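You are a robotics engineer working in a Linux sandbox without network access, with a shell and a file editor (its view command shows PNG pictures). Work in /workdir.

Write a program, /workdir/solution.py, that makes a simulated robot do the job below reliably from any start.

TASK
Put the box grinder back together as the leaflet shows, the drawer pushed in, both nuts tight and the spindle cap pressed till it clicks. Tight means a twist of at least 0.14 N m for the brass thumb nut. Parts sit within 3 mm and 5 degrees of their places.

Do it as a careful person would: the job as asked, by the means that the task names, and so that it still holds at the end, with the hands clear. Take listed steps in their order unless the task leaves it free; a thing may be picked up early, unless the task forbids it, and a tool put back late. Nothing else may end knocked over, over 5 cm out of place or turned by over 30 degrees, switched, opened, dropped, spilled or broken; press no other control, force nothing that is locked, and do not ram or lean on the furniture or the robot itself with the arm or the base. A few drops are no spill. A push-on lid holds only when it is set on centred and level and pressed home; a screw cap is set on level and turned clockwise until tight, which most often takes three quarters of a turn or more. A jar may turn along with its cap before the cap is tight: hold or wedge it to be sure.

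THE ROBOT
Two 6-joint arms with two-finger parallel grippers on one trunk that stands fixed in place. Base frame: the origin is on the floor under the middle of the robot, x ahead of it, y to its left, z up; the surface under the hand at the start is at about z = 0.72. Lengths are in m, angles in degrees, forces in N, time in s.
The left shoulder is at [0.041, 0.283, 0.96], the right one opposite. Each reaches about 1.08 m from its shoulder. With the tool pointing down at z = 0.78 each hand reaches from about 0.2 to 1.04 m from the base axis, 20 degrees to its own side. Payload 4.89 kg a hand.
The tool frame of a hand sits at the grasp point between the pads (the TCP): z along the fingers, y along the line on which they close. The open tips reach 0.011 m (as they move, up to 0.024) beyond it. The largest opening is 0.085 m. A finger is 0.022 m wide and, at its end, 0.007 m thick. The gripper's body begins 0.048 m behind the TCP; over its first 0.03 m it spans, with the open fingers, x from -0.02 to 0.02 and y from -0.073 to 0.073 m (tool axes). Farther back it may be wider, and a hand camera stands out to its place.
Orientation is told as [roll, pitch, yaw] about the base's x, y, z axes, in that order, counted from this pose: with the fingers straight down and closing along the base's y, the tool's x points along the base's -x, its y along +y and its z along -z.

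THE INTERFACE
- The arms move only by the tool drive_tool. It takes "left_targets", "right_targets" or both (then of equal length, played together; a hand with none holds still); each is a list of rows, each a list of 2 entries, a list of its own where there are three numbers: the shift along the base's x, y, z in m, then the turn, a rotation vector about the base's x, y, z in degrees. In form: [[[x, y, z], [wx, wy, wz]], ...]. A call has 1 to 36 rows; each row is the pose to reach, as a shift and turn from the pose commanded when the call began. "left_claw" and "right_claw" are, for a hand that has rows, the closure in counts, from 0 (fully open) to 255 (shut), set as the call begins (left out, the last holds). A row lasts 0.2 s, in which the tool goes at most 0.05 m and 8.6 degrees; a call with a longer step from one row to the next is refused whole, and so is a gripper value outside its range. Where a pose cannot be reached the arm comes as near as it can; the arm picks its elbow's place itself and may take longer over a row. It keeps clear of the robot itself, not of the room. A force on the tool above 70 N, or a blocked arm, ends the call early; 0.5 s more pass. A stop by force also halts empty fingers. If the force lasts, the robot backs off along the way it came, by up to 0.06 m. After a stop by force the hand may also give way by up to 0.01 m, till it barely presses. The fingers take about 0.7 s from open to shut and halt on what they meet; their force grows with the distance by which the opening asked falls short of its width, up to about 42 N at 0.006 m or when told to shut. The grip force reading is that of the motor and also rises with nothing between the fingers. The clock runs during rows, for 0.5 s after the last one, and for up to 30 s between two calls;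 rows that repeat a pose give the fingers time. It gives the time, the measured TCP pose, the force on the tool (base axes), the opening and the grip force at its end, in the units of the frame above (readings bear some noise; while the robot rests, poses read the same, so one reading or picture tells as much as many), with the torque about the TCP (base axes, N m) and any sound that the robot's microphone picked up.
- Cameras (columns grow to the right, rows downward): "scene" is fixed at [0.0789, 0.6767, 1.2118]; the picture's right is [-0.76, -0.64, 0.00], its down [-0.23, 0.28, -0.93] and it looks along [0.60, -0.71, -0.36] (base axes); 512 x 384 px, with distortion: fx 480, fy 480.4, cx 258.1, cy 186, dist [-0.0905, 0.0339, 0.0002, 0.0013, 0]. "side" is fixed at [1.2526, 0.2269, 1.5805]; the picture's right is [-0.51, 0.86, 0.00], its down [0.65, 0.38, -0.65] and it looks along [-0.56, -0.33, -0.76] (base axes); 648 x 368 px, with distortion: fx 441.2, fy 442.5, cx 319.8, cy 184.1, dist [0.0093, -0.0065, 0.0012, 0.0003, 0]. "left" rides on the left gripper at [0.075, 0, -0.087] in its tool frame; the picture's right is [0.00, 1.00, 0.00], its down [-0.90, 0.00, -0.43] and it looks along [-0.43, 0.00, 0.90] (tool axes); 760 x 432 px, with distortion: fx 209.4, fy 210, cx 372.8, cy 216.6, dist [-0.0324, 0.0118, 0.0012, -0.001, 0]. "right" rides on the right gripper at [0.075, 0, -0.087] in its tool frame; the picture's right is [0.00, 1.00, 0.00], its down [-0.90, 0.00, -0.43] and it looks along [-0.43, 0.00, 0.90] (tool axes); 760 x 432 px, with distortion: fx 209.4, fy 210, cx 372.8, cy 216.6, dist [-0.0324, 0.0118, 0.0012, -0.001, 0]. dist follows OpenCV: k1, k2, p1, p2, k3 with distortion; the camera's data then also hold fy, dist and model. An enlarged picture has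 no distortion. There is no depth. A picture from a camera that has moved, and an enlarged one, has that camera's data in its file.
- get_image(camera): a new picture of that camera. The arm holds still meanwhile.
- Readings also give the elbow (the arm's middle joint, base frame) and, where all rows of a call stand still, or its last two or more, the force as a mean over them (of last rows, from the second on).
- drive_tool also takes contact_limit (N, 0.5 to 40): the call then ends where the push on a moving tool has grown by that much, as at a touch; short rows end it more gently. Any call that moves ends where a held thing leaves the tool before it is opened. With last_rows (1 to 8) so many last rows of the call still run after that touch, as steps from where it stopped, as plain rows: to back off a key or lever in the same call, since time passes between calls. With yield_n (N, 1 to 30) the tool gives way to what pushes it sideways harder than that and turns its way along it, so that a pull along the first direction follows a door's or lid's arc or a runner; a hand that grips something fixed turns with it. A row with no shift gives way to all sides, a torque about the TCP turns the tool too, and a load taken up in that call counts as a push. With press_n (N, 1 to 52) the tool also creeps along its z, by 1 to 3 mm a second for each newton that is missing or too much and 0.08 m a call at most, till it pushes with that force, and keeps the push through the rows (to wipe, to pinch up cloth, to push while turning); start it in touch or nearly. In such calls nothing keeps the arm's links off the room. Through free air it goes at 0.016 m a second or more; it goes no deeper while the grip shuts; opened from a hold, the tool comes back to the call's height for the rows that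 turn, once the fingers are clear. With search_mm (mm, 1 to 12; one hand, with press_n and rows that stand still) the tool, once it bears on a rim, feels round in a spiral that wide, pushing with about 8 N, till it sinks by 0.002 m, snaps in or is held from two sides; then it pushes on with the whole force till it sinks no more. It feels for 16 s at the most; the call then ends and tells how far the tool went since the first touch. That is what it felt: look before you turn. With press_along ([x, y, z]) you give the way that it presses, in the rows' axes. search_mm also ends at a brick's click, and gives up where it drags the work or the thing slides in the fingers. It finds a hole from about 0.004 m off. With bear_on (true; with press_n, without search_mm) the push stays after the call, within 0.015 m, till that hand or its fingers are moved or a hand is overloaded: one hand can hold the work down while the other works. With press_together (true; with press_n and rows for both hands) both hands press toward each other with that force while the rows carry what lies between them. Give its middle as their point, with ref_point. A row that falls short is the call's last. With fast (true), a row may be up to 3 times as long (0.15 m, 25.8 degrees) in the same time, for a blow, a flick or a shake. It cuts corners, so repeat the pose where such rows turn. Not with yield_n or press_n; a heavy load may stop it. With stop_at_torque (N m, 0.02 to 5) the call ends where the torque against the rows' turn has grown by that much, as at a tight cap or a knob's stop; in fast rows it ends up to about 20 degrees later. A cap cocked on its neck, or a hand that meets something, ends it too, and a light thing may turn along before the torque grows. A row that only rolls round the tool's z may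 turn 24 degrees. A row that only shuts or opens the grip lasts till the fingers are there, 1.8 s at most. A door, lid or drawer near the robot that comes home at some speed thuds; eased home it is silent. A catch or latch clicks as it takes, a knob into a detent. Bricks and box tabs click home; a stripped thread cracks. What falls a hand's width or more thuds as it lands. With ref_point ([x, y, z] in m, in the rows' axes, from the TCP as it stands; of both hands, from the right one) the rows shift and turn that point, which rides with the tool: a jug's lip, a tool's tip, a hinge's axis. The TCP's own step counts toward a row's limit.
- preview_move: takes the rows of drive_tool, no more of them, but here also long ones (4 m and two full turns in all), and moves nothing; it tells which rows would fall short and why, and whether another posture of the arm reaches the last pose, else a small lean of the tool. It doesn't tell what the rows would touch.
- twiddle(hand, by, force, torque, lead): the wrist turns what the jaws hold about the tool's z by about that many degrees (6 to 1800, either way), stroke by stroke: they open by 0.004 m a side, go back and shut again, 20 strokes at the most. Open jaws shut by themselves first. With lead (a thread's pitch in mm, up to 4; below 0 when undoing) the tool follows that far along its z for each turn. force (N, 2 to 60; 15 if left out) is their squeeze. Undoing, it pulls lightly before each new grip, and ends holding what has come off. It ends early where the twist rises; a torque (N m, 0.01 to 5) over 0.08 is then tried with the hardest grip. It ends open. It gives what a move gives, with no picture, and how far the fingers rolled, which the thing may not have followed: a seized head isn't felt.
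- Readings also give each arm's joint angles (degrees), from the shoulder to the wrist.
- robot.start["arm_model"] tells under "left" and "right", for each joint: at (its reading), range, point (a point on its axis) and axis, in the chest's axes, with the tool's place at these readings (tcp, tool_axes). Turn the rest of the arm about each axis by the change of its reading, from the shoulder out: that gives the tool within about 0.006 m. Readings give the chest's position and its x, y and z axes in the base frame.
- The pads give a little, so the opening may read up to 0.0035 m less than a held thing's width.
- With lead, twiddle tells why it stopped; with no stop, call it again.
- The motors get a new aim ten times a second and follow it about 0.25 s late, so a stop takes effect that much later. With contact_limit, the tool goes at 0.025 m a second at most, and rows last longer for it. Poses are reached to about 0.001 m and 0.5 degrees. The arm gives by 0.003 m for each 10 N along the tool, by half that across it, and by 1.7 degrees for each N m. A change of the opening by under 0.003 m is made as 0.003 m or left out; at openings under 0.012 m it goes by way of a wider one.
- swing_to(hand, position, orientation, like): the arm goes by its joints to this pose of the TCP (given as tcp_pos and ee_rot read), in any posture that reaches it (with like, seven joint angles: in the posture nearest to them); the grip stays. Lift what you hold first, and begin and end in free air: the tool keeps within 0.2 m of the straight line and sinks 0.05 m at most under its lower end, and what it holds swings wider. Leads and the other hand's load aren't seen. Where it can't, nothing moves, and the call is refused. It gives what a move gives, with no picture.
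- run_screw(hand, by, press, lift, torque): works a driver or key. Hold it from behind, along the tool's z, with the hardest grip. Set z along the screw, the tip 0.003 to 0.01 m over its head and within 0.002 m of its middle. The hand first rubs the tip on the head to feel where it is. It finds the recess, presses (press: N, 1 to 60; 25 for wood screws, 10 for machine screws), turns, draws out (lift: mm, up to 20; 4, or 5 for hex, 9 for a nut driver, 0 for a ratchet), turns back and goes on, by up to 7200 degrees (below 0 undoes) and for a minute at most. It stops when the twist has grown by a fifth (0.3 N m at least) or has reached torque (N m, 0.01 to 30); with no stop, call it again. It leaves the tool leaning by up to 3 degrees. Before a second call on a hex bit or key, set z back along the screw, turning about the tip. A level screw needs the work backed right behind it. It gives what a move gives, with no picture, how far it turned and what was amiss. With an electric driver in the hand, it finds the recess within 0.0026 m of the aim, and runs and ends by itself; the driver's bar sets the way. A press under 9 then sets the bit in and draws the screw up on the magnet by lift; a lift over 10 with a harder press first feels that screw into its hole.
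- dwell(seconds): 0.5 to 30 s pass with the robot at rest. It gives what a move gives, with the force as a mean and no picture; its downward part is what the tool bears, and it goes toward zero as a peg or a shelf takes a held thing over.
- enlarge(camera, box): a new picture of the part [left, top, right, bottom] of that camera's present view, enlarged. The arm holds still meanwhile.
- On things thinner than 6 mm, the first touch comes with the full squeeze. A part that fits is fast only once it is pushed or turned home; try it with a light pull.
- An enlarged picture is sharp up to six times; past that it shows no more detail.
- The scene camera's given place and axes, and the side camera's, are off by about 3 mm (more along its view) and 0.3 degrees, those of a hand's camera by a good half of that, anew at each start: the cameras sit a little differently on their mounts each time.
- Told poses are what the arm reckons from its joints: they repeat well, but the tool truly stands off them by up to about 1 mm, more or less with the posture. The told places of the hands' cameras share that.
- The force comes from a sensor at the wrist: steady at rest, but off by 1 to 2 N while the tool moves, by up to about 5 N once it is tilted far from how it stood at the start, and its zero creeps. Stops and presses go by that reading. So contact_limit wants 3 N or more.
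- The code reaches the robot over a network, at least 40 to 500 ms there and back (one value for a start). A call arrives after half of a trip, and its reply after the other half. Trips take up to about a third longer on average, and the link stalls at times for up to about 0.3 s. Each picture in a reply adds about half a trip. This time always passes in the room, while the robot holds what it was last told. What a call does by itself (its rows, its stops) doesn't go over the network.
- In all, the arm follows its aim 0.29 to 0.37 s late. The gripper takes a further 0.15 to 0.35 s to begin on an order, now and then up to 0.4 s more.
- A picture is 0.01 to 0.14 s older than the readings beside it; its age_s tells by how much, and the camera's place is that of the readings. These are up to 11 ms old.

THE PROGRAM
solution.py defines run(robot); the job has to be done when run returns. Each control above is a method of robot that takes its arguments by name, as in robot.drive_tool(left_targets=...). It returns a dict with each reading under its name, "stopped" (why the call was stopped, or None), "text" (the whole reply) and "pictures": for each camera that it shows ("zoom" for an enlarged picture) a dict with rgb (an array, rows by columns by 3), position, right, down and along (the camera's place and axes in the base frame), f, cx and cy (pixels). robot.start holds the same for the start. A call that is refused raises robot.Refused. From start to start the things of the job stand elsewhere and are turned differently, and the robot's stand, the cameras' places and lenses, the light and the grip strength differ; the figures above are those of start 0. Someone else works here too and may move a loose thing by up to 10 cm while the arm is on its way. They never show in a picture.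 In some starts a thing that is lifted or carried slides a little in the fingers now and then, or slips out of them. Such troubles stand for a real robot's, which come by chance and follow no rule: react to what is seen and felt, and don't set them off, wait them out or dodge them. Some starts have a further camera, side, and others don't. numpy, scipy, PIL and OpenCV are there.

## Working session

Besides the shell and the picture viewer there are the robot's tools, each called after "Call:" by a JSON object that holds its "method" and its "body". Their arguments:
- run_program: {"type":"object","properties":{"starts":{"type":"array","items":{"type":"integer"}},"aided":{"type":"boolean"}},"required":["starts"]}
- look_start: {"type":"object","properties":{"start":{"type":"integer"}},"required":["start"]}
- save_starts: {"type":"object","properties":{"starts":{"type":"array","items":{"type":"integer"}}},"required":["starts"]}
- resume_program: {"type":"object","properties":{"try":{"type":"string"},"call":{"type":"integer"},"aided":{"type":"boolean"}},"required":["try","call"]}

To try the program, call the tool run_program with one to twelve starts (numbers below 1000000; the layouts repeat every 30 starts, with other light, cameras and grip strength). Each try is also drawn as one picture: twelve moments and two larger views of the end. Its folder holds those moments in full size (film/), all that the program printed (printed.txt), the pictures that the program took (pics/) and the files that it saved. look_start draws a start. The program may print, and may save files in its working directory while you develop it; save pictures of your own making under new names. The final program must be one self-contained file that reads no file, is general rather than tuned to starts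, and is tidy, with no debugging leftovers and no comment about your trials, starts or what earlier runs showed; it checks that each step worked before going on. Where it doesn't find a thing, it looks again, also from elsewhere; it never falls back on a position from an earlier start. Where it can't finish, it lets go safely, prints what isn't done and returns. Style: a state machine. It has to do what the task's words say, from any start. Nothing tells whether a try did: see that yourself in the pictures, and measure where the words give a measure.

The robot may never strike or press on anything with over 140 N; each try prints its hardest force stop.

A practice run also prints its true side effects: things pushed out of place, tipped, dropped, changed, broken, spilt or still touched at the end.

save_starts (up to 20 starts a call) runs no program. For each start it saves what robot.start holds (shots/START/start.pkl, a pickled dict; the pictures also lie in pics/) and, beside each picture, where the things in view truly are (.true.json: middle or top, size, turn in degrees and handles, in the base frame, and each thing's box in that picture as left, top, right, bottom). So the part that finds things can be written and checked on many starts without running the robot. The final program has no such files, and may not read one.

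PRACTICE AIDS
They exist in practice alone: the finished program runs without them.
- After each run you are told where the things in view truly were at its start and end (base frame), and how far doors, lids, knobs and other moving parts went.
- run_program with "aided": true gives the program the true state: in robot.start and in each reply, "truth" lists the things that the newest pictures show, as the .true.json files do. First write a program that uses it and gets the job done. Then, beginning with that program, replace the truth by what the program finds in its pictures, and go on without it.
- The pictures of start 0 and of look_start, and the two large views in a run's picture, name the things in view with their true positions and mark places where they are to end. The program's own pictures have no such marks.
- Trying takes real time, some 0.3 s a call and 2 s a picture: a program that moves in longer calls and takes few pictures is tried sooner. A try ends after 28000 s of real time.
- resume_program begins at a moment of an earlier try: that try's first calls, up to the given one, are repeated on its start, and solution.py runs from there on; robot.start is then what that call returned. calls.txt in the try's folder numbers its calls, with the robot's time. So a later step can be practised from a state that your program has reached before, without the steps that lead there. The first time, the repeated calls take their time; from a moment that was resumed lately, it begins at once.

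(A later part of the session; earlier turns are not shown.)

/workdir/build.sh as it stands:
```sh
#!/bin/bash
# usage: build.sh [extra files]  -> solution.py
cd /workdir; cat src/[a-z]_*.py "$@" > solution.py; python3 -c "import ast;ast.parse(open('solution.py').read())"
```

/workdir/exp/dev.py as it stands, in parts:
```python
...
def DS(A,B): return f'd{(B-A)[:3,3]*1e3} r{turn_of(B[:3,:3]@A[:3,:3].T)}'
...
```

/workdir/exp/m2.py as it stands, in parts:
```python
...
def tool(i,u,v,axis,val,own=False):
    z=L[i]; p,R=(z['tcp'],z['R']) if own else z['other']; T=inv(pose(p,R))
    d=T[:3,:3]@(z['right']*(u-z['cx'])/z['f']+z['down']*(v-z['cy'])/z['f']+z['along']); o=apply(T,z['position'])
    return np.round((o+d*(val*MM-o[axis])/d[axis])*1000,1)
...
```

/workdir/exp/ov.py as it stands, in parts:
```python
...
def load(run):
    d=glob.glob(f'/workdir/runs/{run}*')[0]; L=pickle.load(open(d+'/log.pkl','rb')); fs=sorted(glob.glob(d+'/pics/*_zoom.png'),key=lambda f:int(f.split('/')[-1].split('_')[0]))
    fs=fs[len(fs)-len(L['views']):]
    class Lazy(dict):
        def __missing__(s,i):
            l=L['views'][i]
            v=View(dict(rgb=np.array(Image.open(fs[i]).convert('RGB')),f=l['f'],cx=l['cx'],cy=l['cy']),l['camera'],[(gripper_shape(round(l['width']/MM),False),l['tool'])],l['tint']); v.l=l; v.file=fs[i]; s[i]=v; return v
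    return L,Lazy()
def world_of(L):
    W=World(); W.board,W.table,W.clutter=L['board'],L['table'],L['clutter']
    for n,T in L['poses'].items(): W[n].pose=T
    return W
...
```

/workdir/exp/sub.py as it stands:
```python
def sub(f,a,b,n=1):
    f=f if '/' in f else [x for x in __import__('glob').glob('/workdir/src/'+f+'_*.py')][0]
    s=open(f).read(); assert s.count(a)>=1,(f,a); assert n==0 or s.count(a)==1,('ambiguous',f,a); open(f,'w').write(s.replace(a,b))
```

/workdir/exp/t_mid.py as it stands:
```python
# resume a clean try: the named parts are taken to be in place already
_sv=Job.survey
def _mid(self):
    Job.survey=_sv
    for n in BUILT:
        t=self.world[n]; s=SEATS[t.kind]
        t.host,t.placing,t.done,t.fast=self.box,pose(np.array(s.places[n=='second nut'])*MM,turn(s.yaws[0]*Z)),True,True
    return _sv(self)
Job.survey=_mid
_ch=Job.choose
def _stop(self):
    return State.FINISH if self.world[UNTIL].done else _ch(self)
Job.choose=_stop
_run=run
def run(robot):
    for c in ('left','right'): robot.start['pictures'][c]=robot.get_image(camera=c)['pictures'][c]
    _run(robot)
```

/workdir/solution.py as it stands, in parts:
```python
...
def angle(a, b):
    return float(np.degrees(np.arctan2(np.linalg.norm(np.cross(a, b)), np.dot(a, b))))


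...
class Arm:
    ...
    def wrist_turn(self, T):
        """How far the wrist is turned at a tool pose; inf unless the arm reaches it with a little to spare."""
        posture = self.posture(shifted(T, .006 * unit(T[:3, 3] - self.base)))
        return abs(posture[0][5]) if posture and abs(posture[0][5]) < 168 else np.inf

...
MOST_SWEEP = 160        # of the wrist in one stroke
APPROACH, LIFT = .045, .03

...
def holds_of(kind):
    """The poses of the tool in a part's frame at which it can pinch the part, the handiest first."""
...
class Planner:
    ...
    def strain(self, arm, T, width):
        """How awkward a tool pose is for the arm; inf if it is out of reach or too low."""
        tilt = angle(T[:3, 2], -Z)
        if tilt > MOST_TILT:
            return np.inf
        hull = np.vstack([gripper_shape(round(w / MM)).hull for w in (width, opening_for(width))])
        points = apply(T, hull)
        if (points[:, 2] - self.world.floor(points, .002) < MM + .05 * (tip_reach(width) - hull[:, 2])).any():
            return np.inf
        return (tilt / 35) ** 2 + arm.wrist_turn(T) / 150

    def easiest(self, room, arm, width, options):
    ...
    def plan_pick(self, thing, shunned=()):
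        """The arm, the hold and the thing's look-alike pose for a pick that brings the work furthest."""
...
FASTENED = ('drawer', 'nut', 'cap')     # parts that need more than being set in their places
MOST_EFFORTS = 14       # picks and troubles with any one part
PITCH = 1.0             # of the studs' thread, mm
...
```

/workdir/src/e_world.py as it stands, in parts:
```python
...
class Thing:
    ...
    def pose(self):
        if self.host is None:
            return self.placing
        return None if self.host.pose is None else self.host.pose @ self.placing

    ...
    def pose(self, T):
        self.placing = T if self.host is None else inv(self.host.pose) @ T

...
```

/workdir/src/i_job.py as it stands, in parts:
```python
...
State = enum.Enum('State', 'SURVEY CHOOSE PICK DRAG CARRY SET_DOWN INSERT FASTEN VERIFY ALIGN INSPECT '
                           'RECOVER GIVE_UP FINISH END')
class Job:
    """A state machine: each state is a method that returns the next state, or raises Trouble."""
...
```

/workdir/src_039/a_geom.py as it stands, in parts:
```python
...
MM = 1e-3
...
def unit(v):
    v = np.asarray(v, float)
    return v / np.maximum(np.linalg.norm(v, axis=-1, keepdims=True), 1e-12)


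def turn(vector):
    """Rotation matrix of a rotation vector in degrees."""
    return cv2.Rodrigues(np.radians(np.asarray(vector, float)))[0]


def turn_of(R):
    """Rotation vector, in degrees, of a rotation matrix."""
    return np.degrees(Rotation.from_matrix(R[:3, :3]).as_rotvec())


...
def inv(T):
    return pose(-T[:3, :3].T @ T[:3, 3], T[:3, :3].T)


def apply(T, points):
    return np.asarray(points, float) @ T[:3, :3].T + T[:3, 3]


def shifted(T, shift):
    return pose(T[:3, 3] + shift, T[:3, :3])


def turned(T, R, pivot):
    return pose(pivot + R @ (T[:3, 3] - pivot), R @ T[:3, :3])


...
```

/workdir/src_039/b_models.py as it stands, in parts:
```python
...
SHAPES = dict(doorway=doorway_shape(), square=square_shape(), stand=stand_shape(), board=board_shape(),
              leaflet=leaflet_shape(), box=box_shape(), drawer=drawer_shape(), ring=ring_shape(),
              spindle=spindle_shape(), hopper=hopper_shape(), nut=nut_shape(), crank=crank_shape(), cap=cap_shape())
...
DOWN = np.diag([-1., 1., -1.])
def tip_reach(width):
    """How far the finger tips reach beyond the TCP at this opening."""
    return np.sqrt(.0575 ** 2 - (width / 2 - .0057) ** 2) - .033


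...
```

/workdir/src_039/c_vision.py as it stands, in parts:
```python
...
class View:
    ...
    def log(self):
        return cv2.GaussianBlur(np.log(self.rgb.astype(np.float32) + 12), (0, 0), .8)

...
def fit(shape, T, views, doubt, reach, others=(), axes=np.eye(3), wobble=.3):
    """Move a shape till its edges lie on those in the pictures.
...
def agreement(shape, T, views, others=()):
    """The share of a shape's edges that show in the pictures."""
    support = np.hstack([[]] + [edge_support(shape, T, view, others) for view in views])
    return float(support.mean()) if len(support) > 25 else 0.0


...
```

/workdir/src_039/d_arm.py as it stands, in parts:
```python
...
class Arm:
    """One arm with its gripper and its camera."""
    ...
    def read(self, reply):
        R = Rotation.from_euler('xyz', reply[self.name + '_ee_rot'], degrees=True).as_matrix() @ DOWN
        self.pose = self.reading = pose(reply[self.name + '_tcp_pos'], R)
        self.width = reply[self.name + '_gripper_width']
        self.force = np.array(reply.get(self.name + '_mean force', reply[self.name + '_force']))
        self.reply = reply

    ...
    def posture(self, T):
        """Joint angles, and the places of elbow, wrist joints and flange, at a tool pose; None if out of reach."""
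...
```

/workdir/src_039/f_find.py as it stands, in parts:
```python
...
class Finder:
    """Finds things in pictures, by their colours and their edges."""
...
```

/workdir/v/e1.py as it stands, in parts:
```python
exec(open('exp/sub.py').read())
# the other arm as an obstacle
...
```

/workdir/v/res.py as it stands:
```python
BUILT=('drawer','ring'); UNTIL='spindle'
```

View /workdir/v/ov.png

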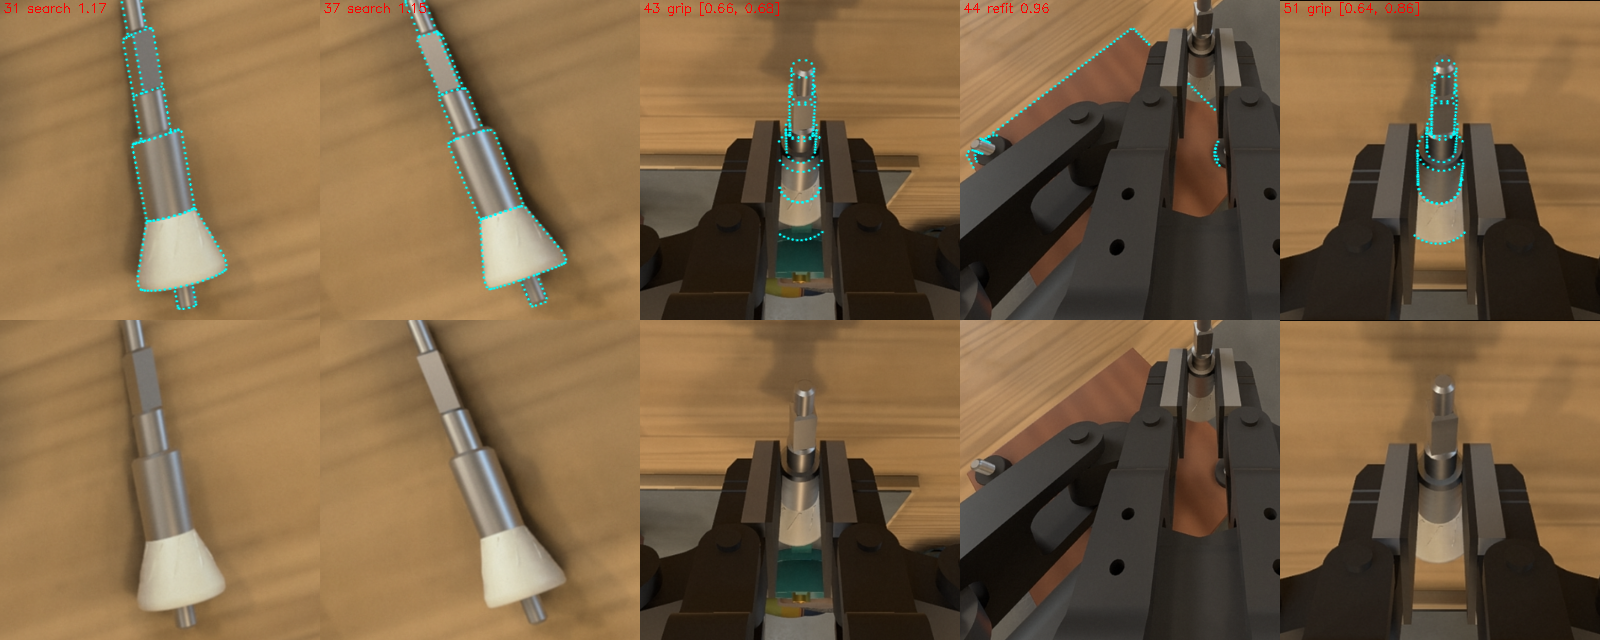

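```bash
cd /workdir && sed -n '/def matcher/,/def candidates/p' src/f_find.py | head -40; sed -n '/def slid/,$p' src/f_find.py; cat > v/o2.py <<'E'
import sys; args=sys.argv[1:]; exec(open('/workdir/exp/ov.py').read().split("if __name__")[0])
L,V=load('042'); print('calib widths',[L['views'][i]['width'] for i in (0,1)]); W=world_of(L); F=Finder(W)
for t,kind,T,ids,others in L['fits']:
    if t.startswith('grip') and ids[0] in (43,46,49):
        view=V[ids[0]]; thing=W[kind]; thing.pose=T; tool=view.l['tool']; others=[(SHAPES[k],P) for k,P in others]
        closing=tool[:3,1]; across=unit(np.cross(Z,closing))
        pads=pose(apply(tool,(tip_reach(view.l['width'])-.005)*Z),np.stack([across,closing,np.cross(across,closing)],1))
        print(ids,t,pads[:3,2].round(2))
        R=[]
        for a in (-6,0,6):
          for dx in (-4,-2,0,2,4):
            for dz in range(-4,11,2):
                G=shifted(turned(T,turn(a*closing),pads[:3,3]),pads[:3,:3]@[dx*MM,0,dz*MM])
                G=fit(thing.shape,G,[view],(1.2,.4,3,1,5,1.5),2.5,others,pads[:3,:3],.02)
                R.append((round(agreement(thing.shape,G,[view],others),2),((apply(G@inv(T),pads[:3,3])-pads[:3,3])@pads[:3,:3]*1e3).round(1).tolist(),(turn_of(G[:3,:3]@T[:3,:3].T)@closing).round(1).item()))
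        print(sorted(R)[::-1][:4])
E
python v/o2.py
```

```text
    def matcher(self, thing, views, spot, spread, pixel):
        """A function that tells which of many shifts of a pose matches the pictures best, at a coarse scale."""
        shape, others, tables = thing.shape, self.world.solids([thing]), []
        for view in views:
            half = int((spread + 1.3 * shape.radius) / pixel * 1.3)
            zoom = pixel / view.pixel(spot)
            uv = view.project(spot) + np.mgrid[-half:half + 1, -half:half + 1].T * zoom
            logs = sample(cv2.GaussianBlur(view.log, (0, 0), .4 * zoom), uv)
            inside = view.within(uv, 2 * zoom)[..., None]
            tables.append((view, uv[0, 0], zoom,
                           (edge_maps(logs) - .3) * inside, self.evidence(view, uv, logs) * inside))

        def best(T, shifts):
            score = 0
            for view, corner, zoom, edges, evidence in tables:
                points, _, normals = view.edge_points(shape, T, others, 220)
                face, stuff = shape.face(apply(inv(T), view.eye))
                for table, at, layer, weight in ((edges, points, edge_bins(normals), 1 / 80),
                                                 (evidence, apply(T, face), stuff, .5 / shape.bulk)):
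                    uv = (view.project(at + shifts[:, None]) - corner) / zoom
                    uv = np.clip(uv + .5, 0, len(table) - 1).astype(int)
                    score = score + weight * table[uv[..., 1], uv[..., 0], layer].sum(1)
            return score.max(), shifted(T, shifts[score.argmax()])
        return best

    def leans(self, thing, up, spot):
        """How a thing near a spot may be tilted: by the collar if it lies on the box, else by the board's edge."""
        world = self.world
        if world.over_box(spot):
            outward, angles = spot - world['box'].pose[:3, 3], (12, 24)
        else:
            outward = [world.off_board(spot + MM * e) - world.off_board(spot) for e in (X, Y, Z)]
            on_edge = abs(world.off_board(spot)) < .6 * thing.shape.radius + .005 and abs(up[2]) == 1
            angles = EDGE_LEANS.get(thing.kind, ()) if on_edge else ()
        return [turn(a * unit(np.cross(Z, outward))) for a in (0, *angles)]

    def guesses(self, thing, views, spot, spread):
        """The resting poses near a spot that roughly match the pictures best, two for each way of lying."""
        world, shape = self.world, thing.shape
        pixel = np.clip(shape.radius / 24, .7 * MM, 2.2 * MM)
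    def slid(self, thing, view, pads):
        """The pose of a held thing that may have sagged or swung between the pads.
        pads: a frame between them, with y along their closing line and z toward the ground."""
        best = self.matcher(thing, [view], thing.middle, .016, np.clip(thing.shape.radius / 40, .4 * MM, 1.2 * MM))
        shifts = np.mgrid[-2:3, :1, -6:17].reshape(3, -1).T * MM @ pads[:3, :3].T
        swung = (turned(thing.pose, turn(a * pads[:3, 1]), pads[:3, 3]) for a in range(-42, 43, 3))
        return max((best(T, shifts) for T in swung), key=first)[1]
calib widths [0.0508, 0.0848]
[43] grip [0.66, 0.68] [ 0. -0. -1.]
[(0.81, [-2.3, -0.2, 3.5], 2.7), (0.8, [-4.1, -0.2, 4.0], 2.2), (0.8, [-4.3, -0.2, 4.1], 2.2), (0.79, [-0.2, -0.2, 2.8], 3.3)]
[46] grip [0.71, 0.74] [ 0.01  0.01 -1.  ]
[(0.89, [4.7, -0.2, 3.6], 2.4), (0.89, [4.4, -0.2, 3.1], 2.6), (0.89, [4.2, -0.2, 2.6], 2.7), (0.88, [4.3, -0.1, 2.2], 2.1)]
[49] grip [0.71, 0.76] [ 0.01  0.01 -1.  ]
[(0.79, [-3.2, 0.1, -2.2], -8.8), (0.79, [-3.6, 0.1, -2.9], -8.2), (0.76, [3.9, 0.1, 1.5], -5.4), (0.76, [3.2, 0.0, 4.2], -3.3)]
```

```bash
cd /workdir && python - <<'E'
s=open('exp/t_mid.py').read()
s=s.replace("    for c in ('left','right'): robot","    z=[[[0,0,0],[0,0,0]]]*2; robot.start.update(robot.drive_tool(left_targets=z,right_targets=z,left_claw=0,right_claw=0)); robot.start.update(robot.dwell(seconds=1)); robot.start['pictures']={}\n    for c in ('left','right'): robot")
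open('exp/t_mid.py','w').write(s)
E
./build.sh exp/dev.py exp/t_job.py exp/t_mid.py v/res.py
```

```text
(no output)
```

Call:
{"method": "resume_program", "body": {"try": "039_start170", "call": 156, "aided": true}}

```text
start 170: the program ran to its end; ended at 612 s after 98 calls; force stops 0; side effects: none; picture: runs/043_start170/film.png
truly, at the start (base frame, m): grinder box middle [0.677, -0.01, 0.775], turned 179.0 degrees; grounds drawer middle [0.648, -0.17, 0.751], turned -43.0 degrees; burr ring middle [0.665, 0.249, 0.735], turned 15.0 degrees; burr spindle middle [0.969, -0.132, 0.728], turned 87.0 degrees; grinder hopper middle [0.825, 0.175, 0.751], turned 0.0 degrees; grinder crank middle [0.938, -0.326, 0.73], turned -98.0 degrees; brass thumb nut middle [0.843, -0.462, 0.727], turned 155.0 degrees; brass thumb nut middle [0.624, -0.342, 0.736], turned 20.0 degrees; spindle cap middle [0.863, -0.344, 0.737], turned 2.0 degrees
truly, at the end (base frame, m): grinder box middle [0.677, -0.01, 0.775], turned 179.0 degrees; grounds drawer middle [0.677, 0.012, 0.761], turned 179.0 degrees; burr ring middle [0.677, -0.01, 0.807], turned -1.0 degrees; burr spindle middle [0.677, -0.01, 0.831], turned 55.0 degrees; grinder hopper middle [0.825, 0.175, 0.751], turned 0.0 degrees; grinder crank middle [0.938, -0.326, 0.73], turned -98.0 degrees; brass thumb nut middle [0.843, -0.462, 0.727], turned 155.0 degrees; brass thumb nut middle [0.624, -0.342, 0.736], turned 20.0 degrees; spindle cap middle [0.863, -0.344, 0.737], turned 2.0 degrees
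truly, parts that move: sandwich press switch turns from -7 (shut) to 7 (open) degrees: -7 at the start, -7 to -7 on the way, -7 at the end
not done: hopper, first nut, second nut, crank, cap, the turn of the crank
```

```bash
cd /workdir && rm -rf src_044; cp -r src src_044; ./build.sh exp/dev.py exp/t_job.py
```

```text
(no output)
```

Call:
{"method": "run_program", "body": {"starts": [171,172,173,174,175,185,186,192,199,200], "aided": true}}

```text
start 171: the program ran to its end; ended at 808 s after 411 calls; force stops 0; side effects: none; picture: runs/044_start171/film.png
truly, at the start (base frame, m): grinder box middle [0.715, 0.122, 0.775], turned 149.0 degrees; grounds drawer middle [0.66, -0.085, 0.751], turned 46.0 degrees; burr ring middle [0.709, 0.264, 0.739], turned -124.0 degrees; burr spindle middle [0.894, 0.2, 0.772], turned -82.0 degrees; grinder hopper middle [0.869, 0.274, 0.751], turned 1.0 degrees; grinder crank middle [0.944, -0.208, 0.744], turned -83.0 degrees; brass thumb nut middle [0.931, -0.289, 0.728], turned -121.0 degrees; brass thumb nut middle [0.835, -0.24, 0.736], turned -100.0 degrees; spindle cap middle [0.876, -0.216, 0.737], turned -89.0 degrees; blue shorts middle [0.926, 0.483, 0.752], its own corners (two of the hem, then the upper outer ends) [[0.913, 0.437, 0.721], [1.039, 0.449, 0.721], [1.044, 0.557, 0.726], [0.913, 0.583, 0.723]], the middle of its top edge [1.003, 0.508, 0.721], 18% lying open; grey work board middle [0.811, 0.028, 0.73], turned -89.0 degrees
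truly, at the end (base frame, m): grinder box middle [0.739, 0.104, 0.775], turned -106.0 degrees; grounds drawer middle [0.717, 0.11, 0.761], turned -106.0 degrees; burr ring middle [0.739, 0.103, 0.807], turned -105.0 degrees; burr spindle middle [0.739, 0.103, 0.832], turned -107.0 degrees; grinder hopper middle [0.739, 0.103, 0.829], turned -61.0 degrees; grinder crank middle [0.728, 0.067, 0.865], turned -107.0 degrees; brass thumb nut middle [0.706, 0.163, 0.818], turned -48.0 degrees; brass thumb nut middle [0.771, 0.044, 0.818], turned -112.0 degrees; spindle cap middle [0.739, 0.102, 0.874], turned -77.0 degrees; sandwich press switch middle [0.72, -0.709, 0.928], turned to -7.0 degrees (shut -7.0, open 7.0)
truly, parts that move: sandwich press switch turns from -7 (shut) to 7 (open) degrees: -7 at the start, -7 to -7 on the way, -7 at the end; sandwich press plate turns from 0 (shut) to 100 (open) degrees: -0 at the start, -0 to -0 on the way, -0 at the end; kitchen scale tare button slides from 0 (shut) to 2 (open) mm: -0 at the start, -0 to -0 on the way, -0 at the end
carry: the second nut has slipped out of the fingers
insert: the crank has slid in the fingers
the grinder is together

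start 172: the program ran to its end; ended at 920 s after 435 calls; force stops 0; side effects: none; picture: runs/044_start172/film.png
truly, at the start (base frame, m): grinder box middle [0.859, 0.118, 0.775], turned -115.0 degrees; grounds drawer middle [0.786, -0.116, 0.751], turned 37.0 degrees; burr ring middle [0.723, 0.284, 0.739], turned 43.0 degrees; burr spindle middle [1.008, 0.097, 0.771], turned 98.0 degrees; grinder hopper middle [0.914, 0.282, 0.751], turned 2.0 degrees; grinder crank middle [0.984, -0.189, 0.744], turned -88.0 degrees; brass thumb nut middle [0.808, -0.289, 0.731], turned 2.0 degrees; brass thumb nut middle [0.761, -0.226, 0.736], turned 87.0 degrees; spindle cap middle [0.929, -0.289, 0.728], turned -164.0 degrees
truly, at the end (base frame, m): grinder box middle [0.785, 0.045, 0.775], turned -100.0 degrees; grounds drawer middle [0.763, 0.05, 0.761], turned -100.0 degrees; burr ring middle [0.785, 0.046, 0.807], turned 81.0 degrees; burr spindle middle [0.786, 0.045, 0.832], turned 81.0 degrees; grinder hopper middle [0.786, 0.045, 0.829], turned -54.0 degrees; grinder crank middle [0.78, 0.008, 0.865], turned -99.0 degrees; brass thumb nut middle [0.825, -0.01, 0.818], turned -41.0 degrees; brass thumb nut middle [0.746, 0.101, 0.818], turned 73.0 degrees; spindle cap middle [0.786, 0.045, 0.874], turned -54.0 degrees
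truly, parts that move: sandwich press switch turns from -7 (shut) to 7 (open) degrees: -7 at the start, -7 to -7 on the way, -7 at the end; sandwich press plate turns from 0 (shut) to 100 (open) degrees: -0 at the start, -0 to -0 on the way, -0 at the end; kitchen scale tare button slides from 0 (shut) to 2 (open) mm: -0 at the start, -0 to -0 on the way, -0 at the end
the grinder is together

start 173: the program ran to its end; ended at 1056 s after 474 calls; force stops 0; side effects: none; picture: runs/044_start173/film.png
truly, at the start (base frame, m): grinder box middle [0.774, -0.117, 0.775], turned -55.0 degrees; grounds drawer middle [0.61, -0.27, 0.75], turned -78.0 degrees; burr ring middle [0.642, -0.044, 0.739], turned 123.0 degrees; burr spindle middle [0.746, 0.053, 0.772], turned -48.0 degrees; grinder hopper middle [0.825, 0.175, 0.751], turned 0.0 degrees; grinder crank middle [0.88, -0.403, 0.741], turned 101.0 degrees; brass thumb nut middle [0.706, -0.345, 0.736], turned -23.0 degrees; brass thumb nut middle [0.926, -0.297, 0.731], turned 91.0 degrees; spindle cap middle [0.797, -0.405, 0.728], turned -13.0 degrees; grey work board middle [0.765, -0.07, 0.73], turned -90.0 degrees; sandwich press switch middle [0.67, -0.809, 0.928], turned to -7.0 degrees (shut -7.0, open 7.0)
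truly, at the end (base frame, m): grinder box middle [0.77, -0.069, 0.775], turned -10.0 degrees; grounds drawer middle [0.767, -0.091, 0.761], turned -10.0 degrees; burr ring middle [0.77, -0.068, 0.807], turned 170.0 degrees; burr spindle middle [0.77, -0.068, 0.832], turned -100.0 degrees; grinder hopper middle [0.77, -0.068, 0.829], turned 35.0 degrees; grinder crank middle [0.807, -0.075, 0.865], turned -10.0 degrees; brass thumb nut middle [0.826, -0.029, 0.818], turned -4.0 degrees; brass thumb nut middle [0.715, -0.108, 0.818], turned -145.0 degrees; spindle cap middle [0.771, -0.068, 0.874], turned -19.0 degrees
truly, parts that move: sandwich press switch turns from -7 (shut) to 7 (open) degrees: -7 at the start, -7 to -7 on the way, -7 at the end; kitchen scale tare button slides from 0 (shut) to 2 (open) mm: -0 at the start, -0 to -0 on the way, -0 at the end
pick: the second nut is no longer where it was
the grinder is together

start 174: the program ran to its end; ended at 835 s after 395 calls; force stops 0; side effects: none; picture: runs/044_start174/film.png
truly, at the start (base frame, m): grinder box middle [0.77, 0.063, 0.775], turned 130.0 degrees; grounds drawer middle [0.622, -0.108, 0.751], turned 12.0 degrees; burr ring middle [0.658, 0.251, 0.739], turned 12.0 degrees; burr spindle middle [0.922, 0.09, 0.764], turned 48.0 degrees; grinder hopper middle [0.825, 0.275, 0.751], turned 0.0 degrees; grinder crank middle [0.751, -0.301, 0.741], turned 77.0 degrees; brass thumb nut middle [0.763, -0.215, 0.736], turned 18.0 degrees; brass thumb nut middle [0.62, -0.321, 0.727], turned -84.0 degrees; spindle cap middle [0.821, -0.234, 0.737], turned -117.0 degrees; grey work board middle [0.765, 0.03, 0.73], turned -90.0 degrees; blue shorts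 middle [0.876, 0.483, 0.752], its own corners (two of the hem, then the upper outer ends) [[0.863, 0.437, 0.721], [0.989, 0.449, 0.721], [0.994, 0.557, 0.726], [0.863, 0.583, 0.723]], the middle of its top edge [0.953, 0.508, 0.721], 18% lying open
truly, at the end (base frame, m): grinder box middle [0.769, 0.063, 0.775], turned -110.0 degrees; grounds drawer middle [0.748, 0.071, 0.761], turned -110.0 degrees; burr ring middle [0.769, 0.063, 0.807], turned 71.0 degrees; burr spindle middle [0.769, 0.063, 0.832], turned 70.0 degrees; grinder hopper middle [0.769, 0.063, 0.829], turned -65.0 degrees; grinder crank middle [0.756, 0.028, 0.865], turned -110.0 degrees; brass thumb nut middle [0.798, 0.002, 0.818], turned -22.0 degrees; brass thumb nut middle [0.74, 0.124, 0.818], turned -41.0 degrees; spindle cap middle [0.769, 0.063, 0.874], turned -70.0 degrees; sandwich press switch middle [0.67, -0.709, 0.928], turned to -7.0 degrees (shut -7.0, open 7.0)
truly, parts that move: sandwich press switch turns from -7 (shut) to 7 (open) degrees: -7 at the start, -7 to -7 on the way, -7 at the end; kitchen scale tare button slides from 0 (shut) to 2 (open) mm: -0 at the start, -0 to -0 on the way, -0 at the end; sandwich press plate turns from 0 (shut) to 100 (open) degrees: -0 at the start, -0 to -0 on the way, -0 at the end
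the grinder is together

start 175: the program ran to its end; ended at 997 s after 507 calls; force stops 0; side effects: none; picture: runs/044_start175/film.png
truly, at the start (base frame, m): grinder box middle [0.798, -0.068, 0.775], turned -91.0 degrees; grounds drawer middle [0.753, -0.212, 0.751], turned -91.0 degrees; burr ring middle [0.678, -0.003, 0.739], turned 17.0 degrees; burr spindle middle [0.893, -0.041, 0.772], turned 34.0 degrees; grinder hopper middle [0.883, 0.175, 0.751], turned -1.0 degrees; grinder crank middle [0.728, -0.29, 0.744], turned 165.0 degrees; brass thumb nut middle [0.812, -0.363, 0.736], turned 122.0 degrees; brass thumb nut middle [0.703, -0.356, 0.736], turned -27.0 degrees; spindle cap middle [0.857, -0.407, 0.728], turned 160.0 degrees; grey work board middle [0.818, -0.069, 0.73], turned -91.0 degrees
truly, at the end (base frame, m): grinder box middle [0.577, -0.123, 0.766], turned -106.0 degrees; grounds drawer middle [0.556, -0.116, 0.752], turned -106.0 degrees; burr ring middle [0.578, -0.123, 0.798], turned 74.0 degrees; burr spindle middle [0.578, -0.123, 0.823], turned 74.0 degrees; grinder hopper middle [0.578, -0.123, 0.82], turned -61.0 degrees; grinder crank middle [0.568, -0.159, 0.856], turned -106.0 degrees; brass thumb nut middle [0.61, -0.182, 0.809], turned 118.0 degrees; brass thumb nut middle [0.544, -0.063, 0.809], turned -33.0 degrees; spindle cap middle [0.578, -0.123, 0.865], turned 121.0 degrees
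truly, parts that move: sandwich press switch turns from -7 (shut) to 7 (open) degrees: -7 at the start, -7 to -7 on the way, -7 at the end; kitchen scale tare button slides from 0 (shut) to 2 (open) mm: -0 at the start, -0 to -0 on the way, -0 at the end
insert: the drawer does not go in
insert: the drawer has slid in the fingers
insert: the drawer has slid in the fingers
pick: the fingers did not close on the second nut
the grinder is together

start 185: the program ran to its end; ended at 989 s after 436 calls; force stops 0; side effects: none; picture: runs/044_start185/film.png
truly, at the start (base frame, m): grinder box middle [0.822, 0.108, 0.775], turned 145.0 degrees; grounds drawer middle [0.75, -0.065, 0.751], turned -88.0 degrees; burr ring middle [0.718, 0.273, 0.739], turned 77.0 degrees; burr spindle middle [1.028, 0.078, 0.728], turned 92.0 degrees; grinder hopper middle [0.861, 0.328, 0.751], turned 2.0 degrees; grinder crank middle [0.832, -0.245, 0.742], turned 89.0 degrees; brass thumb nut middle [0.933, -0.178, 0.736], turned 36.0 degrees; brass thumb nut middle [0.732, -0.205, 0.736], turned -19.0 degrees; spindle cap middle [0.892, -0.211, 0.737], turned 120.0 degrees; blue shorts middle [0.926, 0.533, 0.752], its own corners (two of the hem, then the upper outer ends) [[0.913, 0.487, 0.721], [1.039, 0.499, 0.721], [1.045, 0.607, 0.726], [0.913, 0.633, 0.723]], the middle of its top edge [1.003, 0.558, 0.721], 18% lying open; grey work board middle [0.808, 0.081, 0.73], turned -88.0 degrees; sandwich press switch middle [0.72, -0.659, 0.928], turned to -7.0 degrees (shut -7.0, open 7.0)
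truly, at the end (base frame, m): grinder box middle [0.754, 0.095, 0.775], turned -95.0 degrees; grounds drawer middle [0.732, 0.097, 0.761], turned -95.0 degrees; burr ring middle [0.754, 0.095, 0.807], turned 85.0 degrees; burr spindle middle [0.754, 0.095, 0.832], turned -95.0 degrees; grinder hopper middle [0.754, 0.095, 0.829], turned -50.0 degrees; grinder crank middle [0.751, 0.057, 0.865], turned -95.0 degrees; brass thumb nut middle [0.71, 0.147, 0.818], turned 52.0 degrees; brass thumb nut middle [0.798, 0.042, 0.818], turned -23.0 degrees; spindle cap middle [0.754, 0.095, 0.874], turned -169.0 degrees; sandwich press switch middle [0.72, -0.659, 0.928], turned to -7.0 degrees (shut -7.0, open 7.0)
truly, parts that move: sandwich press switch turns from -7 (shut) to 7 (open) degrees: -7 at the start, -7 to -7 on the way, -7 at the end; sandwich press plate turns from 0 (shut) to 100 (open) degrees: -0 at the start, -0 to -0 on the way, -0 at the end
pick: the ring has slipped out of the fingers
insert: the hopper has slid in the fingers
the grinder is together

start 186: the program ran to its end; ended at 814 s after 396 calls; force stops 0; side effects: none; picture: runs/044_start186/film.png
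truly, at the start (base frame, m): grinder box middle [0.764, -0.046, 0.775], turned -29.0 degrees; grounds drawer middle [0.604, -0.271, 0.75], turned -123.0 degrees; burr ring middle [0.613, 0.069, 0.737], turned -63.0 degrees; burr spindle middle [0.984, -0.171, 0.728], turned 102.0 degrees; grinder hopper middle [0.825, 0.175, 0.751], turned 0.0 degrees; grinder crank middle [0.88, -0.341, 0.744], turned 73.0 degrees; brass thumb nut middle [0.72, -0.315, 0.736], turned -90.0 degrees; brass thumb nut middle [0.755, -0.297, 0.736], turned -95.0 degrees; spindle cap middle [0.809, -0.417, 0.728], turned -27.0 degrees; grey work board middle [0.765, -0.07, 0.73], turned -90.0 degrees
truly, at the end (base frame, m): grinder box middle [0.764, -0.046, 0.775], turned -29.0 degrees; grounds drawer middle [0.754, -0.066, 0.761], turned -29.0 degrees; burr ring middle [0.764, -0.046, 0.807], turned -30.0 degrees; burr spindle middle [0.765, -0.047, 0.832], turned 152.0 degrees; grinder hopper middle [0.765, -0.047, 0.829], turned 16.0 degrees; grinder crank middle [0.798, -0.065, 0.865], turned -28.0 degrees; brass thumb nut middle [0.83, -0.028, 0.818], turned -94.0 degrees; brass thumb nut middle [0.699, -0.065, 0.818], turned -92.0 degrees; spindle cap middle [0.765, -0.047, 0.874], turned -10.0 degrees
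truly, parts that move: sandwich press switch turns from -7 (shut) to 7 (open) degrees: -7 at the start, -7 to -7 on the way, -7 at the end
pick: the right arm was stopped on its way: it does not get there
pick: the left arm was stopped on its way: it does not get there
the grinder is together

start 192: the program ran to its end; ended at 901 s after 445 calls; force stops 0; side effects: none; picture: runs/044_start192/film.png
truly, at the start (base frame, m): grinder box middle [0.766, 0.152, 0.775], turned -89.0 degrees; grounds drawer middle [0.681, -0.027, 0.751], turned 82.0 degrees; burr ring middle [0.642, 0.132, 0.739], turned -78.0 degrees; burr spindle middle [0.97, 0.219, 0.728], turned 110.0 degrees; grinder hopper middle [0.825, 0.325, 0.751], turned 0.0 degrees; grinder crank middle [0.764, -0.282, 0.735], turned 12.0 degrees; brass thumb nut middle [0.635, -0.218, 0.736], turned 176.0 degrees; brass thumb nut middle [0.868, -0.224, 0.736], turned -68.0 degrees; spindle cap middle [0.809, -0.202, 0.737], turned 5.0 degrees; blue shorts middle [0.876, 0.533, 0.752], its own corners (two of the hem, then the upper outer ends) [[0.863, 0.487, 0.721], [0.989, 0.499, 0.721], [0.995, 0.607, 0.726], [0.863, 0.633, 0.723]], the middle of its top edge [0.953, 0.558, 0.721], 18% lying open; grey work board middle [0.765, 0.08, 0.73], turned -90.0 degrees; sandwich press switch middle [0.67, -0.659, 0.928], turned to -7.0 degrees (shut -7.0, open 7.0)
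truly, at the end (base frame, m): grinder box middle [0.515, 0.096, 0.766], turned -75.0 degrees; grounds drawer middle [0.493, 0.09, 0.752], turned -75.0 degrees; burr ring middle [0.515, 0.096, 0.798], turned -75.0 degrees; burr spindle middle [0.515, 0.096, 0.823], turned 106.0 degrees; grinder hopper middle [0.515, 0.096, 0.82], turned -29.0 degrees; grinder crank middle [0.525, 0.06, 0.856], turned -74.0 degrees; brass thumb nut middle [0.574, 0.062, 0.809], turned -179.0 degrees; brass thumb nut middle [0.456, 0.13, 0.809], turned -76.0 degrees; spindle cap middle [0.515, 0.096, 0.865], turned -27.0 degrees; sandwich press switch middle [0.67, -0.659, 0.928], turned to -7.0 degrees (shut -7.0, open 7.0)
truly, parts that move: sandwich press switch turns from -7 (shut) to 7 (open) degrees: -7 at the start, -7 to -7 on the way, -7 at the end; sandwich press plate turns from 0 (shut) to 100 (open) degrees: -0 at the start, -0 to -0 on the way, -0 at the end
pick: the first nut is no longer where it was
the grinder is together

start 199: the program ran to its end; ended at 1049 s after 477 calls; force stops 0; side effects: none; picture: runs/044_start199/film.png
truly, at the start (base frame, m): grinder box middle [0.788, 0.036, 0.775], turned 122.0 degrees; grounds drawer middle [0.702, -0.115, 0.751], turned -90.0 degrees; burr ring middle [0.614, 0.044, 0.738], turned 10.0 degrees; burr spindle middle [0.985, 0.037, 0.728], turned -86.0 degrees; grinder hopper middle [0.825, 0.275, 0.751], turned 0.0 degrees; grinder crank middle [0.65, -0.198, 0.744], turned 2.0 degrees; brass thumb nut middle [0.686, -0.253, 0.736], turned 123.0 degrees; brass thumb nut middle [0.872, -0.216, 0.736], turned 29.0 degrees; spindle cap middle [0.827, -0.298, 0.729], turned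 12.0 degrees; grey work board middle [0.765, 0.03, 0.73], turned -90.0 degrees
truly, at the end (base frame, m): grinder box middle [0.754, 0.03, 0.775], turned -147.0 degrees; grounds drawer middle [0.742, 0.048, 0.761], turned -147.0 degrees; burr ring middle [0.754, 0.03, 0.807], turned 32.0 degrees; burr spindle middle [0.755, 0.03, 0.832], turned -57.0 degrees; grinder hopper middle [0.755, 0.03, 0.829], turned -103.0 degrees; grinder crank middle [0.723, 0.009, 0.865], turned -147.0 degrees; brass thumb nut middle [0.74, -0.037, 0.818], turned 117.0 degrees; brass thumb nut middle [0.769, 0.096, 0.818], turned 40.0 degrees; spindle cap middle [0.754, 0.03, 0.874], turned -15.0 degrees; sandwich press switch middle [0.67, -0.709, 0.928], turned to -7.0 degrees (shut -7.0, open 7.0)
truly, parts that move: sandwich press switch turns from -7 (shut) to 7 (open) degrees: -7 at the start, -7 to -7 on the way, -7 at the end; kitchen scale tare button slides from 0 (shut) to 2 (open) mm: -0 at the start, -0 to -0 on the way, -0 at the end; sandwich press plate turns from 0 (shut) to 100 (open) degrees: -0 at the start, -0 to -0 on the way, -0 at the end
the grinder is together

start 200: the program ran to its end; ended at 1138 s after 533 calls; force stops 0; side effects: none; picture: runs/044_start200/film.png
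truly, at the start (base frame, m): grinder box middle [0.677, -0.01, 0.775], turned 179.0 degrees; grounds drawer middle [0.648, -0.17, 0.751], turned -43.0 degrees; burr ring middle [0.665, 0.249, 0.735], turned 15.0 degrees; burr spindle middle [0.969, -0.132, 0.728], turned 87.0 degrees; grinder hopper middle [0.825, 0.175, 0.751], turned 0.0 degrees; grinder crank middle [0.938, -0.326, 0.73], turned -98.0 degrees; brass thumb nut middle [0.843, -0.462, 0.727], turned 155.0 degrees; brass thumb nut middle [0.624, -0.342, 0.736], turned 20.0 degrees; spindle cap middle [0.863, -0.344, 0.737], turned 2.0 degrees; blue shorts middle [0.876, 0.383, 0.752], its own corners (two of the hem, then the upper outer ends) [[0.863, 0.337, 0.721], [0.989, 0.349, 0.721], [0.994, 0.457, 0.726], [0.863, 0.483, 0.723]], the middle of its top edge [0.953, 0.408, 0.721], 18% lying open; grey work board middle [0.765, -0.07, 0.73], turned -90.0 degrees
truly, at the end (base frame, m): grinder box middle [0.678, -0.009, 0.775], turned 179.0 degrees; grounds drawer middle [0.678, 0.013, 0.761], turned 179.0 degrees; burr ring middle [0.678, -0.01, 0.807], turned -2.0 degrees; burr spindle middle [0.678, -0.01, 0.832], turned -2.0 degrees; grinder hopper middle [0.678, -0.01, 0.829], turned 44.0 degrees; grinder crank middle [0.64, -0.009, 0.865], turned 178.0 degrees; brass thumb nut middle [0.727, 0.037, 0.818], turned 70.0 degrees; brass thumb nut middle [0.628, -0.056, 0.818], turned -28.0 degrees; spindle cap middle [0.678, -0.01, 0.874], turned 14.0 degrees
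truly, parts that move: kitchen scale tare button slides from 0 (shut) to 2 (open) mm: -0 at the start, -0 to -0 on the way, -0 at the end; sandwich press plate turns from 0 (shut) to 100 (open) degrees: -0 at the start, -0 to -0 on the way, -0 at the end
insert: the ring has slid in the fingers
pick: the first nut has slipped out of the fingers
carry: the crank has slipped out of the fingers
carry: the crank has slipped out of the fingers
the grinder is together
```

```bash
cd /workdir; grep -B3 -A1 "does not get there" runs/044_start186/log.txt | cut -c1-200; grep -E "\] +pick (left|right)" runs/044_start186/log.txt | cut -c1-120 | sed -n 3,7p; grep -l "does not get there" runs/0[234]*/log.txt
```

```text
[219s c112 v45]   search spindle 1.13 (545.7 4.6 732.8 y122.4 t96.3)
[219s c112 v45] ## pick spindle
[219s c112 v45]   pick right 346 c3.5 lean 38 tilt 59 (545.7 4.6 732.8 y-1.0 t96.3)
[237s c115 v45] !!  Trouble the right arm was stopped on its way: it does not get there
[237s c115 v45] ## recover spindle
--
[252s c122 v47]   search spindle 1.21 (545.7 5.2 733.7 y121.7 t97.4)
[252s c122 v47] ## pick spindle
[252s c122 v47]   pick left 346 c3.5 lean 38 tilt 60 (545.7 5.2 733.7 y-0.3 t97.4)
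[265s c123 v47] !!  Trouble the left arm was stopped on its way: it does not get there
[265s c123 v47] ## recover spindle
[176s c92 v40]   pick right 360 c3.6 lean 112 tilt 16 (940.7 -172.7 734.2 y-178.5 t96.6)
[219s c112 v45]   pick right 346 c3.5 lean 38 tilt 59 (545.7 4.6 732.8 y-1.0 t96.3)
[252s c122 v47]   pick left 346 c3.5 lean 38 tilt 60 (545.7 5.2 733.7 y-0.3 t97.4)
[276s c128 v49]   pick right 519 c4.4 lean 53 tilt 45 (545.7 5.1 733.4 y179.8 t97.4)
[327s c152 v58]   pick left 0 c0.0 lean 0 tilt 0 (825.7 174.8 729.6 y-0.2 t0.0)
runs/030_start76/log.txt
runs/030_start77/log.txt
runs/030_start78/log.txt
runs/030_start81/log.txt
runs/030_start82/log.txt
runs/030_start84/log.txt
runs/030_start85/log.txt
runs/030_start86/log.txt
runs/030_start87/log.txt
runs/030_start88/log.txt
runs/030_start89/log.txt
runs/037_start156/log.txt
runs/044_start186/log.txt
```

```bash
cd /workdir && cat > v/res.py <<'E'
RESUME=('044_start186',112)
_f=Arm.follow
def _follow(self,path,*a,**k):
    r=_f(self,path,*a,**k)
    if r:
        print(r,DS(path[-1],self.pose),'model',self.posture(path[-1])[0]); print(self.reply['text'][:1300]); raise SystemExit
    return r
Arm.follow=_follow
Job.carry=lambda self: State.END
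E
./build.sh exp/dev.py exp/t_job.py v/res.py
```

```text
(no output)
```

Call:
{"method": "resume_program", "body": {"try": "044_start186", "call": 112}}

```text
start 186: the program ran to its end; ended at 236 s after 3 calls; force stops 0; side effects: none; picture: runs/045_start186/film.png
truly, at the start (base frame, m): grinder box middle [0.764, -0.046, 0.775], turned -29.0 degrees; grounds drawer middle [0.604, -0.271, 0.75], turned -123.0 degrees; burr ring middle [0.613, 0.069, 0.737], turned -63.0 degrees; burr spindle middle [0.984, -0.171, 0.728], turned 102.0 degrees; grinder hopper middle [0.825, 0.175, 0.751], turned 0.0 degrees; grinder crank middle [0.88, -0.341, 0.744], turned 73.0 degrees; brass thumb nut middle [0.72, -0.315, 0.736], turned -90.0 degrees; brass thumb nut middle [0.755, -0.297, 0.736], turned -95.0 degrees; spindle cap middle [0.809, -0.417, 0.728], turned -27.0 degrees; grey work board middle [0.765, -0.07, 0.73], turned -90.0 degrees
truly, at the end (base frame, m): grinder box middle [0.764, -0.046, 0.775], turned -29.0 degrees; grounds drawer middle [0.754, -0.066, 0.761], turned -29.0 degrees; burr ring middle [0.764, -0.046, 0.807], turned -30.0 degrees; burr spindle middle [0.502, 0.005, 0.728], turned -80.0 degrees; grinder hopper middle [0.825, 0.175, 0.751], turned 0.0 degrees; grinder crank middle [0.88, -0.341, 0.744], turned 73.0 degrees; brass thumb nut middle [0.72, -0.315, 0.736], turned -90.0 degrees; brass thumb nut middle [0.755, -0.297, 0.736], turned -95.0 degrees; spindle cap middle [0.809, -0.417, 0.728], turned -27.0 degrees; grey work board middle [0.765, -0.07, 0.73], turned -90.0 degrees
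truly, parts that move: sandwich press switch turns from -7 (shut) to 7 (open) degrees: -7 at the start, -7 to -7 on the way, -7 at the end
it does not get there d[ 0.03  0.21 30.24] r[-0.   -0.1   0.09] model [  50.32   53.76  121.12  220.79  131.88 -147.11]
time_s: 236.2
left_tcp_pos: [0.4198, 0.4001, 1.0502]
left_ee_rot: [-0.1, 0.0, -0.2]
left_force: [0.2, 0.7, 0.5]
left_torque: [-0.09, 0.01, -0.01]
left_gripper_width: 0.0508
left_grasp_force: 0.1
left_joint angles: [-18.7, -21.0, 0.0, 120.5, 99.5, 89.9, -18.9]
left_elbow: [-0.082, 0.3639, 1.3569]
right_tcp_pos: [0.4496, 0.0065, 0.7975]
right_ee_rot: [0.0, 58.9, 179.1]
right_force: [-2.5, -1.6, 0.9]
right_torque: [0.05, -0.13, 0.22]
right_gripper_width: 0.0248
right_grasp_force: 0.1
right_joint angles: [50.4, 49.0, 0.0, 122.6, 217.6, 131.9, -147.2]
right_elbow: [0.2589, -0.1683, 1.2391]
right hand out of reach, approached as far as the arm can: row 6 (row 6: the arm would meet the robot's body; short by 0.03 m and 0.0 degrees)
right joints allow a turn about the tool's z of: [320.0, -20.0]
chest position: [0.0, -0.0, 0.96]
chest axes: [[1.0, 0.0, 0.0], [0.0, 1.0, 0.0], [0.0, 0.0, 1.0]]
```

```bash
cd /workdir && cat > v/o3.py <<'E'
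import sys; exec(open('/workdir/exp/ov.py').read().split("if __name__")[0])
class R: pass
out=[]
for d in sorted(glob.glob('/workdir/runs/0[34][467]_start*')):
    try: L=pickle.load(open(d+'/log.pkl','rb')); r=R(); r.start=pickle.load(open(d+'/snap.pkl','rb'))['start']
    except Exception: continue
    A={n:Arm(r,n) for n in('left','right')}
    for v in L['views']:
        p=A[v['hand']].posture(v['tool'])
        if p: out.append((np.hypot(*p[1][1:,:2].T).min().round(3),p[1][1:].round(2).tolist(),d[-12:]))
for o in sorted(out)[:4]: print(o)
T=pose([.4496,.0065,.7675],Rotation.from_euler('xyz',[0,58.9,179.1],degrees=True).as_matrix()@DOWN)
p=A['right'].posture(T)[1][1:]; print('bad',np.hypot(*p[:,:2].T).round(3),p.round(2).tolist())
E
python v/o3.py
```

```text
(np.float64(0.194), [[0.28, 0.17, 0.89], [0.18, 0.08, 0.89], [0.23, 0.02, 0.95], [0.27, 0.02, 0.91]], '037_start150')
(np.float64(0.195), [[0.25, 0.22, 0.9], [0.15, 0.12, 0.9], [0.21, 0.06, 0.95], [0.25, 0.07, 0.91]], '037_start150')
(np.float64(0.217), [[0.27, 0.22, 0.9], [0.18, 0.12, 0.9], [0.24, 0.06, 0.95], [0.28, 0.07, 0.91]], '037_start150')
(np.float64(0.233), [[0.32, -0.15, 0.89], [0.23, -0.06, 0.89], [0.28, 0.0, 0.95], [0.32, 0.0, 0.91]], '037_start156')
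bad [0.33 0.2  0.24 0.29] [[0.3, -0.13, 0.82], [0.2, -0.04, 0.82], [0.24, 0.01, 0.89], [0.29, 0.01, 0.87]]
```

```bash
cd /workdir && python - <<'E'
exec(open('exp/sub.py').read())
sub('h','''        return (tilt / 35) ** 2 + arm.wrist_turn(T) / 150
''','''        cramped = max(0, TRUNK_ROOM - np.hypot(*apply(T, -arm.hand * Z)[:2]))
        return (tilt / 35) ** 2 + arm.wrist_turn(T) / 150 + cramped / .02
''')
sub('h','''APPROACH, LIFT =''','''TRUNK_ROOM = .32        # how far the wrist should stay from the robot's own axis
APPROACH, LIFT =''')
sub('i','MOST_EFFORTS = 14','MOST_EFFORTS = 18')
E
cat > v/o4.py <<'E'
import sys,time; exec(open('/workdir/exp/ov.py').read().split("if __name__")[0])
class R: pass
for run in ('044_start186','044_start200'):
  D=pickle.load(open(f'/workdir/runs/{run}/snap.pkl','rb')); r=R(); r.start=D['start']; out=[]
  for k in sorted(k for k in D if k!='start'):
    S=pickle.loads(D[k])
    if S['state']!='pick': continue
    job=Job(r); W=job.world; by={**W.things,None:None}
    for n,(p,h,f,d) in S['things'].items(): W[n].placing,W[n].host,W[n].done=p,by[h],d
    W.table,W.board,W.clutter=S['world']; t=W[S['job'][1]]
    arm,i,T=job.planner.plan_pick(t); out.append(f'{t.kind} {arm.name[0]}{i} t{angle((T@holds_of(t.kind)[i].tool)[:3,2],-Z):.0f}')
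  print(out); print(re.findall(r'\] +pick (\w)\w+ (\d+)',open(f'/workdir/runs/{run}/log.txt').read()))
E
python v/o4.py; ./build.sh; awk 'length>120' solution.py; md5sum solution.py; rm -rf src_046; cp -r src src_046; cp solution.py v/sol_046.py
```

```text
['drawer r0 t8', 'ring l0 t25', 'spindle r360 t16', 'spindle r519 t44', 'spindle r519 t45', 'spindle r519 t45', 'hopper l0 t0', 'nut r0 t0', 'nut r0 t0', 'crank r0 t0', 'cap r0 t0']
[('r', '0'), ('l', '0'), ('r', '360'), ('r', '346'), ('l', '346'), ('r', '519'), ('l', '0'), ('r', '0'), ('r', '0'), ('r', '0'), ('r', '0')]
['drawer r0 t0', 'ring l5 t23', 'spindle r360 t16', 'spindle l554 t36', 'hopper l0 t0', 'nut r0 t0', 'nut r43 t0', 'nut l65 t45', 'nut l0 t0', 'nut r0 t0', 'crank r1290 t2', 'crank r2025 t45', 'crank r1823 t45', 'crank r1 t0', 'cap r0 t0']
[('r', '0'), ('l', '5'), ('r', '360'), ('l', '554'), ('l', '0'), ('r', '0'), ('r', '43'), ('l', '65'), ('l', '0'), ('r', '0'), ('r', '1290'), ('r', '2025'), ('r', '1823'), ('r', '1'), ('r', '0')]
3d0278bd45c50fe7ca69d53c59705684  solution.py
```

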